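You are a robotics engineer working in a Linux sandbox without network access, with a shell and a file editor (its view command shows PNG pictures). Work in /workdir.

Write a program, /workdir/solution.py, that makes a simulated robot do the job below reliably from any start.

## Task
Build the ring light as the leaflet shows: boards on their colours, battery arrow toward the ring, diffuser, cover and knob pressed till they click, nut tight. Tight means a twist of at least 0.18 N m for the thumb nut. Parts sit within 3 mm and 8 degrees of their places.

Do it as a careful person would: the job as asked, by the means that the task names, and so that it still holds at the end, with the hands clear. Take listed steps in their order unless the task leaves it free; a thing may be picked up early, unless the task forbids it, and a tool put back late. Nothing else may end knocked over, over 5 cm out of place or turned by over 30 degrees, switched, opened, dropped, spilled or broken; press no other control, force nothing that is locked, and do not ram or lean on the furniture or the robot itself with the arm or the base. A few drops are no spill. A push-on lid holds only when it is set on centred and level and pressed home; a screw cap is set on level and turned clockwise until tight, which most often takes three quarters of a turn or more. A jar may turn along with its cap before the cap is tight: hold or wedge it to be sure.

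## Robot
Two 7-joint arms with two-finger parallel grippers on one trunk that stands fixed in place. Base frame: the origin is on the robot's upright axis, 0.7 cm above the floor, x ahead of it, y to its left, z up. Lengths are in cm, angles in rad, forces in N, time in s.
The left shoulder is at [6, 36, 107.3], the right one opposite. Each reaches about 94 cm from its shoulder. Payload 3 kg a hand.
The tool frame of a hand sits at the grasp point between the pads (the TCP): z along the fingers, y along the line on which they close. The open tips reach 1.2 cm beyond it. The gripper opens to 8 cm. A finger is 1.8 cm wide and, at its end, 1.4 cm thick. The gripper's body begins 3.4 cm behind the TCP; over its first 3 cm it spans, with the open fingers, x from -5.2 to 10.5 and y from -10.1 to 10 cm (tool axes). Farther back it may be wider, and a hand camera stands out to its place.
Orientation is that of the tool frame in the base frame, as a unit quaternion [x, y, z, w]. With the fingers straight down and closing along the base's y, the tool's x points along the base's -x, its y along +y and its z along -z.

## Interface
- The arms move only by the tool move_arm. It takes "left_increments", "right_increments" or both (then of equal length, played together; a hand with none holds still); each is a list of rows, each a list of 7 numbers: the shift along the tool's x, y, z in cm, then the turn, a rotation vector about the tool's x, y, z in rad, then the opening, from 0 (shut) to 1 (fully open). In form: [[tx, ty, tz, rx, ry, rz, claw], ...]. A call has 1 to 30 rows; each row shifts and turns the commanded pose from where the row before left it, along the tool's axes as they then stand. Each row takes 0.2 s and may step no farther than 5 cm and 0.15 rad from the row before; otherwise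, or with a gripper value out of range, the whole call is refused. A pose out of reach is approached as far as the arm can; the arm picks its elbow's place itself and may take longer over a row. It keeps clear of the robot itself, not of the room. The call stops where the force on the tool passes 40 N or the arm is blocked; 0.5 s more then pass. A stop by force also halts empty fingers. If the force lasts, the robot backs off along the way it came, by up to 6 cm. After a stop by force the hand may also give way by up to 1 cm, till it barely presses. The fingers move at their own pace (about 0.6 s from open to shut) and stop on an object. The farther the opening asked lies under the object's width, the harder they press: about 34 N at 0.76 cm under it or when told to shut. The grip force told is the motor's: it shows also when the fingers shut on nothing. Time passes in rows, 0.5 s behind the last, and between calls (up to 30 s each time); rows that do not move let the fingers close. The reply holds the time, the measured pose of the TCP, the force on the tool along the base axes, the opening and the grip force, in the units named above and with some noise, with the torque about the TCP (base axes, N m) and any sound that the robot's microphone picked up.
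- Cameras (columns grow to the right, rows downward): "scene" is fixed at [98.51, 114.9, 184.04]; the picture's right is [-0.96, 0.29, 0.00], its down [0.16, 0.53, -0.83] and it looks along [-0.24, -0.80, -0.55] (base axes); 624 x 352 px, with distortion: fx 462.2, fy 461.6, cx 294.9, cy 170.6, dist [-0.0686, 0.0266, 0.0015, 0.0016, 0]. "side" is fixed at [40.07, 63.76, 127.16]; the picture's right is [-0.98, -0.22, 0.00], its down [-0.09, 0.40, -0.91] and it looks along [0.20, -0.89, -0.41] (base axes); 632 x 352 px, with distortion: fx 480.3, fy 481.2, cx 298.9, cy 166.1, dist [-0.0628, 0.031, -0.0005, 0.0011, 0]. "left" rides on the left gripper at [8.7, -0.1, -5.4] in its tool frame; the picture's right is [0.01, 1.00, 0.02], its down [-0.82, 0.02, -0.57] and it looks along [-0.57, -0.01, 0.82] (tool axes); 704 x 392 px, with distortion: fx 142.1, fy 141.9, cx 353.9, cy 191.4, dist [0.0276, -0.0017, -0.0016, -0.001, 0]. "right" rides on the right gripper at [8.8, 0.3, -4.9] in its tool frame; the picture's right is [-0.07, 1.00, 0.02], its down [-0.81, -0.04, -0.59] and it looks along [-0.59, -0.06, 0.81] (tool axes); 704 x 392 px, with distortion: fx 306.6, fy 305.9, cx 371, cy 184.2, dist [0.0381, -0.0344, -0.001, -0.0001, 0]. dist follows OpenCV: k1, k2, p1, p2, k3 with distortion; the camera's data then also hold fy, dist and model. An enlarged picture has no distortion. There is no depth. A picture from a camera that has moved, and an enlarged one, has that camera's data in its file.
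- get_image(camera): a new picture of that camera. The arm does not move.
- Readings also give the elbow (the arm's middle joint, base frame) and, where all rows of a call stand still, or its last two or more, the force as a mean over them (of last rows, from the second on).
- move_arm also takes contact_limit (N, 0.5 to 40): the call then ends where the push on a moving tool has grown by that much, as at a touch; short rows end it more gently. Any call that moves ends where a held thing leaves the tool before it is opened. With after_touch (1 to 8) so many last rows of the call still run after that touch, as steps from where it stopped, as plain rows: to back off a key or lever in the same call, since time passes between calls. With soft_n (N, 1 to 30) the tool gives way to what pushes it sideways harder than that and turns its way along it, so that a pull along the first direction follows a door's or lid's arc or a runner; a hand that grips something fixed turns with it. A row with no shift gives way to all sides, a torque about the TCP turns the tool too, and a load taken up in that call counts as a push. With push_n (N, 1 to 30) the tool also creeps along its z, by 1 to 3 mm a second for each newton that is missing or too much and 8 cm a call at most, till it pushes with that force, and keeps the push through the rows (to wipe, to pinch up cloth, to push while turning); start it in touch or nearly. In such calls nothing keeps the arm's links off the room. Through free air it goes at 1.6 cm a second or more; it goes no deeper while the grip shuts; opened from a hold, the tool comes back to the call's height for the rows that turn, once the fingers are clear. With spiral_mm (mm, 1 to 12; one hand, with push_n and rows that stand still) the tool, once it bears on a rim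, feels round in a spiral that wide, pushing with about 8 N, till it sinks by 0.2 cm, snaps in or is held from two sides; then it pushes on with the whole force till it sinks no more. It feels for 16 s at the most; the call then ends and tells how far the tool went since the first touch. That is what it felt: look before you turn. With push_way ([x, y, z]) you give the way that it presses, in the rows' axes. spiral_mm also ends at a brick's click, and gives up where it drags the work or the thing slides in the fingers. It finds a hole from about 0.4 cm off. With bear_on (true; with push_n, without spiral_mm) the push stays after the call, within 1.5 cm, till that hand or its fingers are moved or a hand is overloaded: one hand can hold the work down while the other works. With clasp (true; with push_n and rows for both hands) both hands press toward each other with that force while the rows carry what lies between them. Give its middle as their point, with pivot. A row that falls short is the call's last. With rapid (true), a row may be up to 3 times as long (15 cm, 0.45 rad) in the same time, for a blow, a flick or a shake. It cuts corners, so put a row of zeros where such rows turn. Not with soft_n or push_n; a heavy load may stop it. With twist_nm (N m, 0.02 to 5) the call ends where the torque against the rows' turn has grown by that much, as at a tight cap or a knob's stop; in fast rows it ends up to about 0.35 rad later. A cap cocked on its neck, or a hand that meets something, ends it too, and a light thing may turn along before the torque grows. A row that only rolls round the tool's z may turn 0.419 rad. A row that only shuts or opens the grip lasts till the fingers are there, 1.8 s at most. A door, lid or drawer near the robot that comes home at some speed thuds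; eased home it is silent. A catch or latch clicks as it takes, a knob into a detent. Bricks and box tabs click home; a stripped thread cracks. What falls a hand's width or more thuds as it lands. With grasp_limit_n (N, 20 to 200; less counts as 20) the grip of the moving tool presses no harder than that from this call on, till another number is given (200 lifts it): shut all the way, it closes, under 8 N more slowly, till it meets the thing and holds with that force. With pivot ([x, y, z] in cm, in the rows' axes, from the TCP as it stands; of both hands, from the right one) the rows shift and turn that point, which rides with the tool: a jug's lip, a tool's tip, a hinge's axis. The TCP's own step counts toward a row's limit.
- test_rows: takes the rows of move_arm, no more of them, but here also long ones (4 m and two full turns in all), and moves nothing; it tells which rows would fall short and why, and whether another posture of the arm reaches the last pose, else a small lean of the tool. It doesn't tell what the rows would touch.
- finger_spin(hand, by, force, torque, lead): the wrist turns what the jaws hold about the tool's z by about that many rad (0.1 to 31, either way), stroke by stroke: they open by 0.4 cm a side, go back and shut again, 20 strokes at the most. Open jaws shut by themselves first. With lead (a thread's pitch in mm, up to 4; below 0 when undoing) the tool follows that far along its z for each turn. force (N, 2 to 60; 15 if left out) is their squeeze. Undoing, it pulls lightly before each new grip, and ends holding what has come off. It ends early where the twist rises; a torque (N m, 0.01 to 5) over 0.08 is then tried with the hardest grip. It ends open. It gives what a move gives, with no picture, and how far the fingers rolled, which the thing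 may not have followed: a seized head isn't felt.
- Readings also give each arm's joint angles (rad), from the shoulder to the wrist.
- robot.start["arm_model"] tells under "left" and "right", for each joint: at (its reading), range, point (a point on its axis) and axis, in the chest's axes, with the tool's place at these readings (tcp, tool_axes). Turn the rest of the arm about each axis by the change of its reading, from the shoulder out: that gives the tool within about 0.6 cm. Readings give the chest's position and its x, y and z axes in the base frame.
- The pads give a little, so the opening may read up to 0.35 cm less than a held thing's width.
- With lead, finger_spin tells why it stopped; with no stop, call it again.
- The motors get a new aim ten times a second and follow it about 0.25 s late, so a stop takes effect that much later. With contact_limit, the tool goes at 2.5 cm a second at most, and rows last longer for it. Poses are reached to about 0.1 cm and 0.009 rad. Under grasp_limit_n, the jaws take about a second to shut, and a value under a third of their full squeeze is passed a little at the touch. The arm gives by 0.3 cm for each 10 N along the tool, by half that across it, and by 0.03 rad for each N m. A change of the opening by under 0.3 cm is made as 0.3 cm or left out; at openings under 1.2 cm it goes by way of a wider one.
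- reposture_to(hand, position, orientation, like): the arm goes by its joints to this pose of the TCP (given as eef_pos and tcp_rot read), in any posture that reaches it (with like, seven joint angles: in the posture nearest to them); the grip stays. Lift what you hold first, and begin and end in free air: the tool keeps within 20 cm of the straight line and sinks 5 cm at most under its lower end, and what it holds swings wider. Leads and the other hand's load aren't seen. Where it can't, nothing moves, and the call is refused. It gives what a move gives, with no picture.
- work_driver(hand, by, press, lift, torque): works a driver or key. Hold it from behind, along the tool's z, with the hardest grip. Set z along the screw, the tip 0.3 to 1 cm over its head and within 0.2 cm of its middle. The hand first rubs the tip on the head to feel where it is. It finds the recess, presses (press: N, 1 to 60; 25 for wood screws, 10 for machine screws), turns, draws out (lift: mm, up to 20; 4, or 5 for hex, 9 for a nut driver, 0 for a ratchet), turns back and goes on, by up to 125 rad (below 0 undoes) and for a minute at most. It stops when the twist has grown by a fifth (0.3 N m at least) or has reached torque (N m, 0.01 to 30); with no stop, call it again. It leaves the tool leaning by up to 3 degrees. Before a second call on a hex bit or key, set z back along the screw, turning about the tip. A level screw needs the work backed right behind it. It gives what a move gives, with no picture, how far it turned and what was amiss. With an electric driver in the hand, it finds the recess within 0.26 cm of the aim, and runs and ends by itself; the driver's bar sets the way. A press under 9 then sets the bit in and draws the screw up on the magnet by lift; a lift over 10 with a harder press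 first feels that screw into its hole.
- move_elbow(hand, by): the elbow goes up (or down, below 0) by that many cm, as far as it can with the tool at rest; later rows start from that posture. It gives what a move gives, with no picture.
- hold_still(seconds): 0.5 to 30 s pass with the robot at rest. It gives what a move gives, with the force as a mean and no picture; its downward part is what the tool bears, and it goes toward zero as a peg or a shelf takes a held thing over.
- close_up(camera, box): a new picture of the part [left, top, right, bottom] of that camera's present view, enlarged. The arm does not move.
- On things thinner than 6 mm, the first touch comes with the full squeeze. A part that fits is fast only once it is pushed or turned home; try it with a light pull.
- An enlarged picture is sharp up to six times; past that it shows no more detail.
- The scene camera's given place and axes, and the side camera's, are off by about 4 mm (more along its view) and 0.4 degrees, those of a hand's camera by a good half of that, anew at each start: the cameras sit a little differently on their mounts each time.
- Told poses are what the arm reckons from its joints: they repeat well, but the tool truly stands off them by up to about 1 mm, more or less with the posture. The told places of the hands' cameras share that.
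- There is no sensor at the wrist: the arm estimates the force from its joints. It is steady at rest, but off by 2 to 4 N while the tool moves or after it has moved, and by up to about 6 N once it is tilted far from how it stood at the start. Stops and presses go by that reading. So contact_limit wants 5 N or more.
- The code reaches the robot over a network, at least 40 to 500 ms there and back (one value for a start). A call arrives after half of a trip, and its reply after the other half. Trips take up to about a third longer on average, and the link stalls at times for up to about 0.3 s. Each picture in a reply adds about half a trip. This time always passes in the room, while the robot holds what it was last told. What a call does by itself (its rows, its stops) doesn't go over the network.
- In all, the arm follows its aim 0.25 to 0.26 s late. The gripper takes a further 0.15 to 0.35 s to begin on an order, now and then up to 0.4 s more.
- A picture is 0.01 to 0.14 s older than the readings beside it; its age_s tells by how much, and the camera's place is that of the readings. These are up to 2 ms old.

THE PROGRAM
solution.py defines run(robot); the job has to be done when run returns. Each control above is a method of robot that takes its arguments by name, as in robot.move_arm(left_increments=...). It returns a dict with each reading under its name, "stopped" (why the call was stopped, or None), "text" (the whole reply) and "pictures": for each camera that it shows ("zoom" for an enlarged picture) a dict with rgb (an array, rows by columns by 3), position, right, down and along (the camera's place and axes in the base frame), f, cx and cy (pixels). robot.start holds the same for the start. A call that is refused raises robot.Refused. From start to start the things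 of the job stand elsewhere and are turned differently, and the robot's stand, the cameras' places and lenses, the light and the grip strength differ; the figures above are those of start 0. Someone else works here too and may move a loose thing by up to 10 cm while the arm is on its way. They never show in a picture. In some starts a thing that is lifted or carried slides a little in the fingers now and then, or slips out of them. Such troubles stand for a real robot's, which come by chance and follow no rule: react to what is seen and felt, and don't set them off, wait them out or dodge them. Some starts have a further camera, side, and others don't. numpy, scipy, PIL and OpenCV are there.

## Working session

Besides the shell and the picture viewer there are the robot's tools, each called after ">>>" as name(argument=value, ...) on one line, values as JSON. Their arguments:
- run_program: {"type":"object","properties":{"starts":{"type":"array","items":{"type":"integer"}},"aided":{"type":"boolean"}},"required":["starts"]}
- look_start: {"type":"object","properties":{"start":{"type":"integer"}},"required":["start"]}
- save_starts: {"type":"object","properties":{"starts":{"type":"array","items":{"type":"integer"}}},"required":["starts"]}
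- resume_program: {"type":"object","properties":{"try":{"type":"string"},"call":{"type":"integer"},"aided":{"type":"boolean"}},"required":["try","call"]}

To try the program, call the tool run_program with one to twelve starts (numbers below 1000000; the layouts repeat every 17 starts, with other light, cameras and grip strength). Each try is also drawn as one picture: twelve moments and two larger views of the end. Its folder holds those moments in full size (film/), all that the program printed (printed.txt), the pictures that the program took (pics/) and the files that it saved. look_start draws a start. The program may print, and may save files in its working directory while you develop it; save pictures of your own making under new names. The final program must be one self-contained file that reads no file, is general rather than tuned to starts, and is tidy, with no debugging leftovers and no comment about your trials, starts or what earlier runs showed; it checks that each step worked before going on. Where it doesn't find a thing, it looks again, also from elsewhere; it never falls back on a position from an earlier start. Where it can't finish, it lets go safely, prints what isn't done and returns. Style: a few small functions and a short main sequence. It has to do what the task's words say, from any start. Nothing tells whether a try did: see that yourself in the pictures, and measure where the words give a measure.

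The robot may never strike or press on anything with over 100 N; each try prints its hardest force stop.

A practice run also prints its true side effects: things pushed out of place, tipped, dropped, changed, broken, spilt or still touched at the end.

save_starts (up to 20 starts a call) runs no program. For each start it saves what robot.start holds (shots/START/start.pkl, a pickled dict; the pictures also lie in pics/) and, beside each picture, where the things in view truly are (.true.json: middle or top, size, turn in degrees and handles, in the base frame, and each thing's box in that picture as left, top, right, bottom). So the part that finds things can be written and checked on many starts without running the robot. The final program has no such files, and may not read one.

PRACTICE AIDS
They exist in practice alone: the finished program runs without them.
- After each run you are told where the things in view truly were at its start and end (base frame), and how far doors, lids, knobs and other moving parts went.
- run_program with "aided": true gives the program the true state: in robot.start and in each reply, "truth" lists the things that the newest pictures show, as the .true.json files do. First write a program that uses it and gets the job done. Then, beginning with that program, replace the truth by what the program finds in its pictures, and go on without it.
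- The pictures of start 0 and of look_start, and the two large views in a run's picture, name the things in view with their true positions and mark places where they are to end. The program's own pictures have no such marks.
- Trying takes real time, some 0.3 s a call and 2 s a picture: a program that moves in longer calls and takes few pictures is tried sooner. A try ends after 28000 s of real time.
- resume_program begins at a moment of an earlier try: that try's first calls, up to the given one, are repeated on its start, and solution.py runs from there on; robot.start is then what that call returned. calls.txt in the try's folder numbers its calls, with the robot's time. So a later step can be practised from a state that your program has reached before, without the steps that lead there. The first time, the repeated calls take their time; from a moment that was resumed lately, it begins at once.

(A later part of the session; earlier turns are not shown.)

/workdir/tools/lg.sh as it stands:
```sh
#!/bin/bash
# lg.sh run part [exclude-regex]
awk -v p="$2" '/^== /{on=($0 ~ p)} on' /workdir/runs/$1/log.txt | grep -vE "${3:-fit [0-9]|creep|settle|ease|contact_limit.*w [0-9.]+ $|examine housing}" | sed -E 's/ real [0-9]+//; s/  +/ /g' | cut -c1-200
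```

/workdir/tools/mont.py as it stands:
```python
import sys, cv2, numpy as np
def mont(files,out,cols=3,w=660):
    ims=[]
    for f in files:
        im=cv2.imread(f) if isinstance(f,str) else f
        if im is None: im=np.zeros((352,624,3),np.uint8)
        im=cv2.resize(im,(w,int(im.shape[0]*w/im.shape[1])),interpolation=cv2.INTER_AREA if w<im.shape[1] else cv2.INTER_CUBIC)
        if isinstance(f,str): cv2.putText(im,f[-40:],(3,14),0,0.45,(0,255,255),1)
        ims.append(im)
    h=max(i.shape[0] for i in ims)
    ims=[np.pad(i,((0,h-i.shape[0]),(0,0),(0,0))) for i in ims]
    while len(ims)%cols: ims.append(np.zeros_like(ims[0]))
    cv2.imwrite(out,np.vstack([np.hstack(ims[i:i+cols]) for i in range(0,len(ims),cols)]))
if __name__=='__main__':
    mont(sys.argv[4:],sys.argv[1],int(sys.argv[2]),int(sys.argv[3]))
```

```bash
cd /workdir; tools/lg.sh 019_start0 cradle | head -16; echo; tools/lg.sh 019_start8 'nut|knob' "fit [0-9]|creep|settle|ease|contact_limit.*w [0-9.]+ $" | cut -c1-170; ls runs/019_start6/film; awk '/^== cradle/{on=1} on' runs/019_start6/log.txt | grep -E "fit [0-9]" | sed -n '8,24p'
```

```text
== cradle call 475 t=712
 examine cradle [57.01 -11.09 74.63 y11.2 t0.0] -> True [57.00 -11.16 74.58 y11.3 t0.0] call 479 t=721
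 seat_taken None [-9.75 -14.07 -1.43 y106.4 t0.0]
 pick cradle pitch -0 w 2.96 open 4.16 h 1.41 twist 30 stretch 49.1 call 479 t=721
 picked w 2.83 F 34
 set_in twist -62 stretch 58.1 call 492 t=736
 move [] [] 1 F [-0.6 0.8 -1.1] tcp [ 68.37 -20.92 81.02] tw -47 Mz -0.07 w 0.00 stopped in row 13 (right hand): the held thing left the tool
 TROUBLE in set_in stopped in row 13 (right hand): the held thing left the tool; the commanded pose is now th
 free_hand w 0.00 call 494 t=741
 examine cradle [68.35 -20.91 79.59 y-77.8 t0.3] -> False [68.35 -20.91 79.59 y-77.8 t0.3] call 505 t=760
 survey 0 call 505 t=760
 stock cradle[104.42 -35.62 74.97 y71.0 t0.0] nut[54.67 -30.56 74.53 y-0.0 t0.0] knob[77.81 -48.98 74.48 y-0.0 t0.0]
 examine cradle [67.25 -20.00 77.04 y120.0 t0.0] -> True [66.82 -20.17 77.11 y115.2 t17.9] call 519 t=788
 seat_taken None [-2.11 -4.05 0.97 y-149.7 t17.9]
 examine nut [54.67 -30.56 74.53 y-0.0 t0.0] -> True [54.66 -30.60 74.53 y0.0 t0.0] call 523 t=798
 pick nut pitch -0 w 2.75 open 3.95 h 1.83 twist -6 stretch 41.4 call 523 t=798

== nut call 560 t=828
 examine nut [63.38 -27.75 76.12 y-0.0 t0.0] -> True [63.39 -27.77 76.03 y-0.0 t0.0] call 564 t=836
 seat_taken None [10.27 -13.76 -2.27 y73.3 t0.0]
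 pick nut pitch -0 w 2.43 open 3.63 h 1.76 twist 7 stretch 50.0 call 564 t=836
 picked w 2.28 F 40
 set_in twist -1 stretch 61.8 call 574 t=848
 bear [8] [] 3 F [-2.4 -1. 7.3] rel [-0.02 -0.03 0.92 y-0.3 t0.3] 
 move [] ['push_n', 'push_way', 'spiral_mm'] 1 F [-1.6 -0.5 1.9] rel [-0.30 -0.40 0.50 y-0.1 t0.4] the right tool went since the first touch: [-0.29, -0.37, -0.4] | stopp
 bear [10] [] 3 F [-4.8 -1.6 8.6] rel [-0.30 -0.39 0.50 y-0.1 t0.4] 
 examine housing [72.91 -14.90 76.10 y-73.3 t0.0] -> True [72.55 -15.43 76.12 y-72.2 t0.0] call 603 t=889
 examine nut [72.61 -15.31 78.66 y1.6 t0.4] -> True [72.57 -15.43 78.86 y1.6 t0.4] call 607 t=897
 seat_taken 0 [0.01 0.02 0.74 y73.8 t0.4]
 screw call 607 t=897
 pick nut pitch -0 w 2.43 open 3.03 h 1.99 twist 135 stretch 61.1 call 607 t=897
 picked w 2.32 F 40
 move [] ['twist_nm'] 2 F [0.2 0.9 5.9] tcp [ 72.58 -15.5 80.68] tw -135 Mz 0.25 w 2.32 
 move [] ['twist_nm'] 1 F [-0.5 0.1 0.8] tcp [ 72.57 -15.48 80.69] tw 82 Mz 0.11 w 2.32 stopped in row 8 (right hand): the torque grew by the amount asked
 move [] ['twist_nm'] 1 F [-0.3 1.9 0.6] tcp [ 72.54 -15.47 80.64] tw 7 Mz 0.24 w 2.30 stopped in row 18 (right hand): the torque grew by the amount asked
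 move [] ['twist_nm'] 2 F [-4.4 -0.6 5.5] tcp [ 72.54 -15.48 80.58] tw -135 Mz -0.03 w 2.32 
 move [] ['twist_nm'] 1 F [-2.1 0. 1.1] tcp [ 72.55 -15.5 80.59] tw 38 Mz 0.11 w 2.30 stopped in row 13 (right hand): the torque grew by the amount asked
 move [] ['twist_nm'] 2 F [-5.6 0.2 2.8] tcp [ 72.57 -15.38 80.44] tw -135 Mz 0.07 w 2.30 
 move [] ['twist_nm'] 1 F [-1.1 1. 1. ] tcp [ 72.58 -15.49 80.43] tw 80 Mz 0.17 w 2.30 stopped in row 8 (right hand): the torque grew by the amount asked
 move [] ['twist_nm'] 1 F [-2.3 -0.9 0.5] tcp [ 72.55 -15.44 80.31] tw -88 Mz -0.01 w 2.32 stopped in row 30 (right hand): the torque grew by the amount asked
 move [] ['twist_nm'] 2 F [-3.9 -0.3 3.9] tcp [ 72.57 -15.46 80.3 ] tw -135 Mz 0.03 w 2.30 
 move [] ['twist_nm'] 2 F [-1.9 1.1 1.2] tcp [ 72.56 -15.44 80.22] tw -133 Mz 0.14 w 2.30 stopped in row 4 (right hand): the torque grew by the amount asked
 move [] ['twist_nm'] 1 F [-0.1 -0.7 0.1] tcp [ 72.57 -15.46 80.17] tw 97 Mz 0.15 w 2.30 stopped in row 6 (right hand): the torque grew by the amount asked
 move [] ['twist_nm'] 2 F [-4.5 -0.8 3.8] tcp [ 72.53 -15.51 80.07] tw -135 Mz 0.13 w 2.30 
 move [] ['twist_nm'] 1 F [-0.6 0.9 -0.2] tcp [ 72.49 -15.44 80.11] tw -55 Mz 0.06 w 2.30 stopped in row 25 (right hand): the torque grew by the amount asked
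 move [] ['twist_nm'] 1 F [-3.2 -0.3 0.5] tcp [ 72.66 -15.49 79.92] tw 126 Mz -0.04 w 2.28 stopped in row 3 (right hand): the torque grew by the amount asked
== knob call 751 t=1185
 examine knob [85.66 -38.89 75.99 y5.0 t0.0] -> True [85.69 -38.89 76.17 y5.0 t0.0] call 756 t=1197
 seat_taken None [7.05 5.73 -1.34 y77.2 t0.0]
 pick knob pitch -18 w 2.05 open 3.25 h 1.84 twist -23 stretch 66.4 call 756 t=1197
 picked w 1.93 F 40
 set_in twist 62 stretch 66.4 call 764 t=1208
 TROUBLE in track the housing is no longer where it was
 TROUBLE in set_in the housing is no longer where it was
 free_hand w 1.93 call 768 t=1213
 set_down [77.50 -40.00 76.11 y92.7 t0.0] call 768 t=1213
 bear [6] [] 6 F [-1.3 -0.2 5.3] tcp [ 77.7 -40.32 77.94] tw 66 Mz 0.23 w 1.91 
 examine housing [72.55 -15.43 76.12 y-72.2 t0.0] -> True [72.49 -15.43 76.12 y-69.1 t0.0] call 788 t=1240
 examine knob [77.52 -39.97 76.08 y92.7 t0.3] -> True [77.61 -40.10 76.13 y92.7 t0.3] call 792 t=1250
 seat_taken None [5.47 -4.29 -1.39 y161.8 t0.3]
 pick knob pitch -0 w 2.05 open 3.25 h 1.62 twist 51 stretch 63.6 call 792 t=1250
 picked w 1.96 F 40
 set_in twist 64 stretch 65.1 call 800 t=1262
 bear [8] [] 4 F [-5.9 2. 7.8] rel [0.09 -0.04 0.74 y0.0 t0.5] 
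 move [] ['push_n', 'push_way', 'spiral_mm'] 1 F [ 0.3 -0.5 1. ] rel [0.10 0.09 -0.09 y0.0 t0.8] the right tool went since the first touch: [-0.13, -0.05, -0.82] | heard:
 bear [10] [] 3 F [-4.9 -1.3 9.8] rel [0.10 0.08 -0.09 y0.0 t0.9] 
 examine housing [72.45 -15.57 76.21 y-69.2 t0.0] -> True [72.48 -15.46 76.09 y-69.5 t0.0] call 831 t=1298
 examine knob [79.28 -34.03 77.42 y110.8 t0.8] -> True [79.36 -34.04 77.48 y110.8 t0.8] call 835 t=1306
 seat_taken 0 [0.05 -0.06 0.09 y-179.7 t0.8]
 press_home call 835 t=1306
END call 836 t=1312
00_0s.png
01_76s.png
02_101s.png
03_142s.png
04_204s.png
05_260s.png
06_361s.png
07_452s.png
08_633s.png
09_875s.png
10_977s.png
11_1102s.png
      fit 159 check_grip v1 dof0 q0.67 n168 mm [ 0. -0.  0.] deg [ 0. -0.  0.]
      fit 160 check_grip v1 dof4 q0.62 n172 mm [0.4 0.1 1.6] deg [-0.   4.4 -0. ]
      fit 161 track v1 dof3 q0.87 n482 mm [ 0.4  0.7 -0. ] deg [0.  0.  0.2]
      fit 162 track v1 dof4 q0.87 n483 mm [-0.  -0.  -0.1] deg [0. 0. 0.]
      fit 163 check_grip v1 dof0 q0.59 n175 mm [ 0. -0.  0.] deg [ 0. -0.  0.]
      fit 164 check_grip v1 dof4 q0.81 n162 mm [ 5.3  0.  -6. ] deg [ 0.  12.8 -0. ]
      fit 165 track v1 dof3 q0.90 n430 mm [-0.3  0.2  0. ] deg [0.  0.  0.1]
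      fit 166 track v2 dof4 q0.89 n907 mm [ 0.2 -0.1  0.1] deg [ 0.   0.  -0.1]
      fit 167 examine v2 dof4 q0.95 n2467 mm [0.1 0.6 0. ] deg [-0.   0.  -0.2]
      fit 168 examine v2 dof4 q0.19 n777 mm [-7.8  9.5 -2.9] deg [0.  0.  7.6]
      fit 169 examine v2 dof6 q0.34 n789 mm [-10.6   0.1 -10.9] deg [ 23.6 -14.2  11.7]
      fit 170 examine v2 dof6 q0.45 n793 mm [ -9.5 -12.3 -12.2] deg [ 13.5 -22.8  14.8]
      fit 171 examine v2 dof4 q0.41 n801 mm [-0.9 -0.1  0.6] deg [-0.  -0.  -1.2]
      fit 172 examine v2 dof6 q0.59 n781 mm [ 1.9 -0.4  0.2] deg [ -0.7 -14.2  -1.1]
      fit 173 examine v2 dof6 q0.64 n727 mm [2.5 1.2 5.7] deg [  0.3 -26.9   0. ]
      fit 174 examine v2 dof3 q0.94 n499 mm [-0.3  0.3  0.5] deg [-0. -0.  0.]
      fit 175 track v1 dof2 q0.95 n250 mm [-0.1 -0.1  0. ] deg [ 0. -0.  0.]
```

View /workdir/runs/019_start6/film.png

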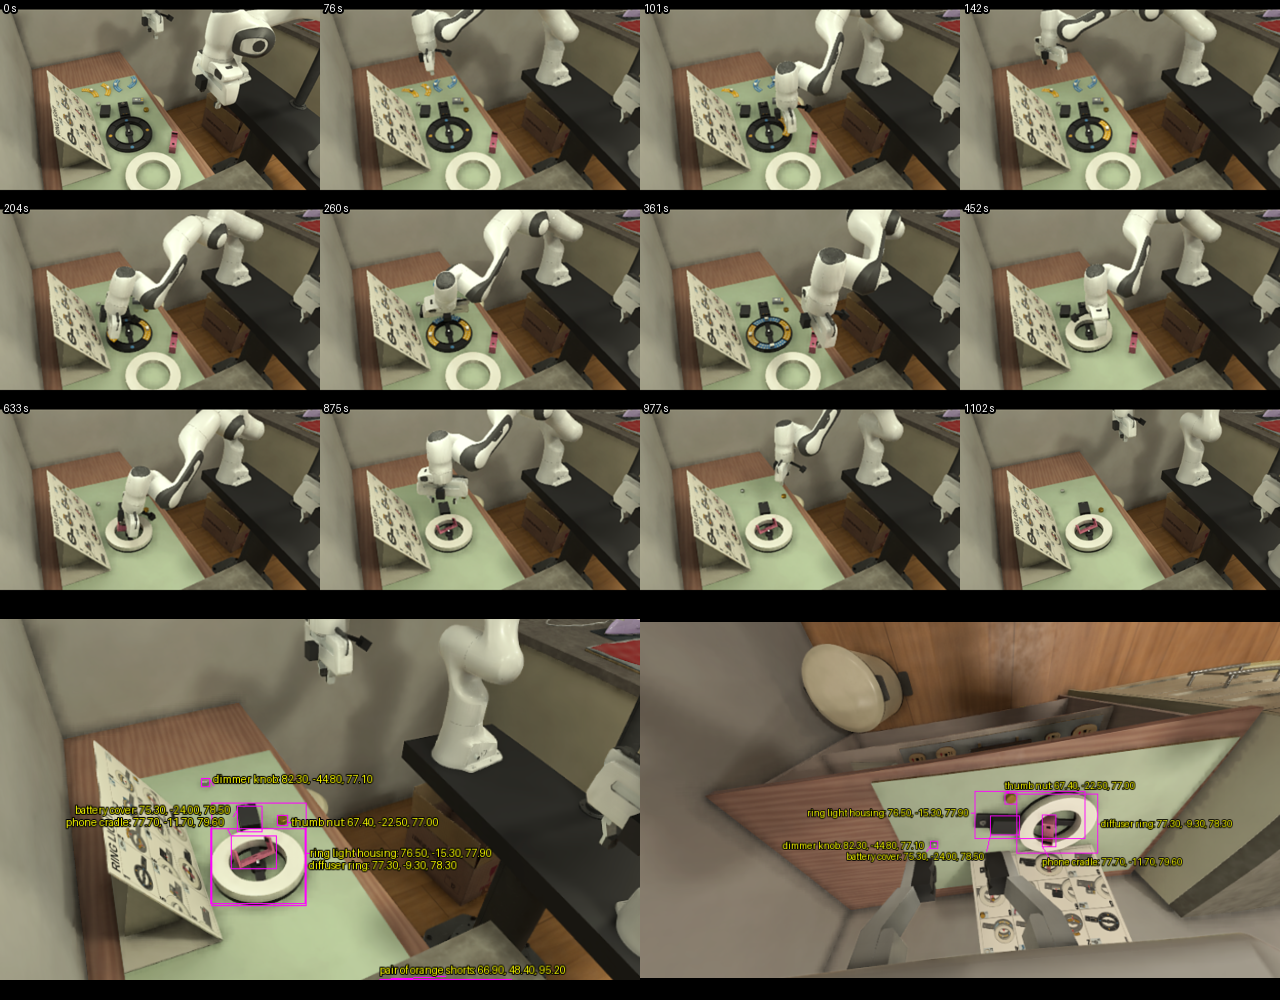

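```bash
cd /workdir && python3 tools/mont.py out/m.png 3 640 runs/019_start6/f{157,163,164,173,152}.jpg runs/019_start0/f$(awk '/^== cradle/{on=1} on' runs/019_start0/log.txt | grep -E "fit [0-9]+ examine v2 dof6" | sed -n 3p | awk '{print $2}').jpg
```

```text
(no output)
```

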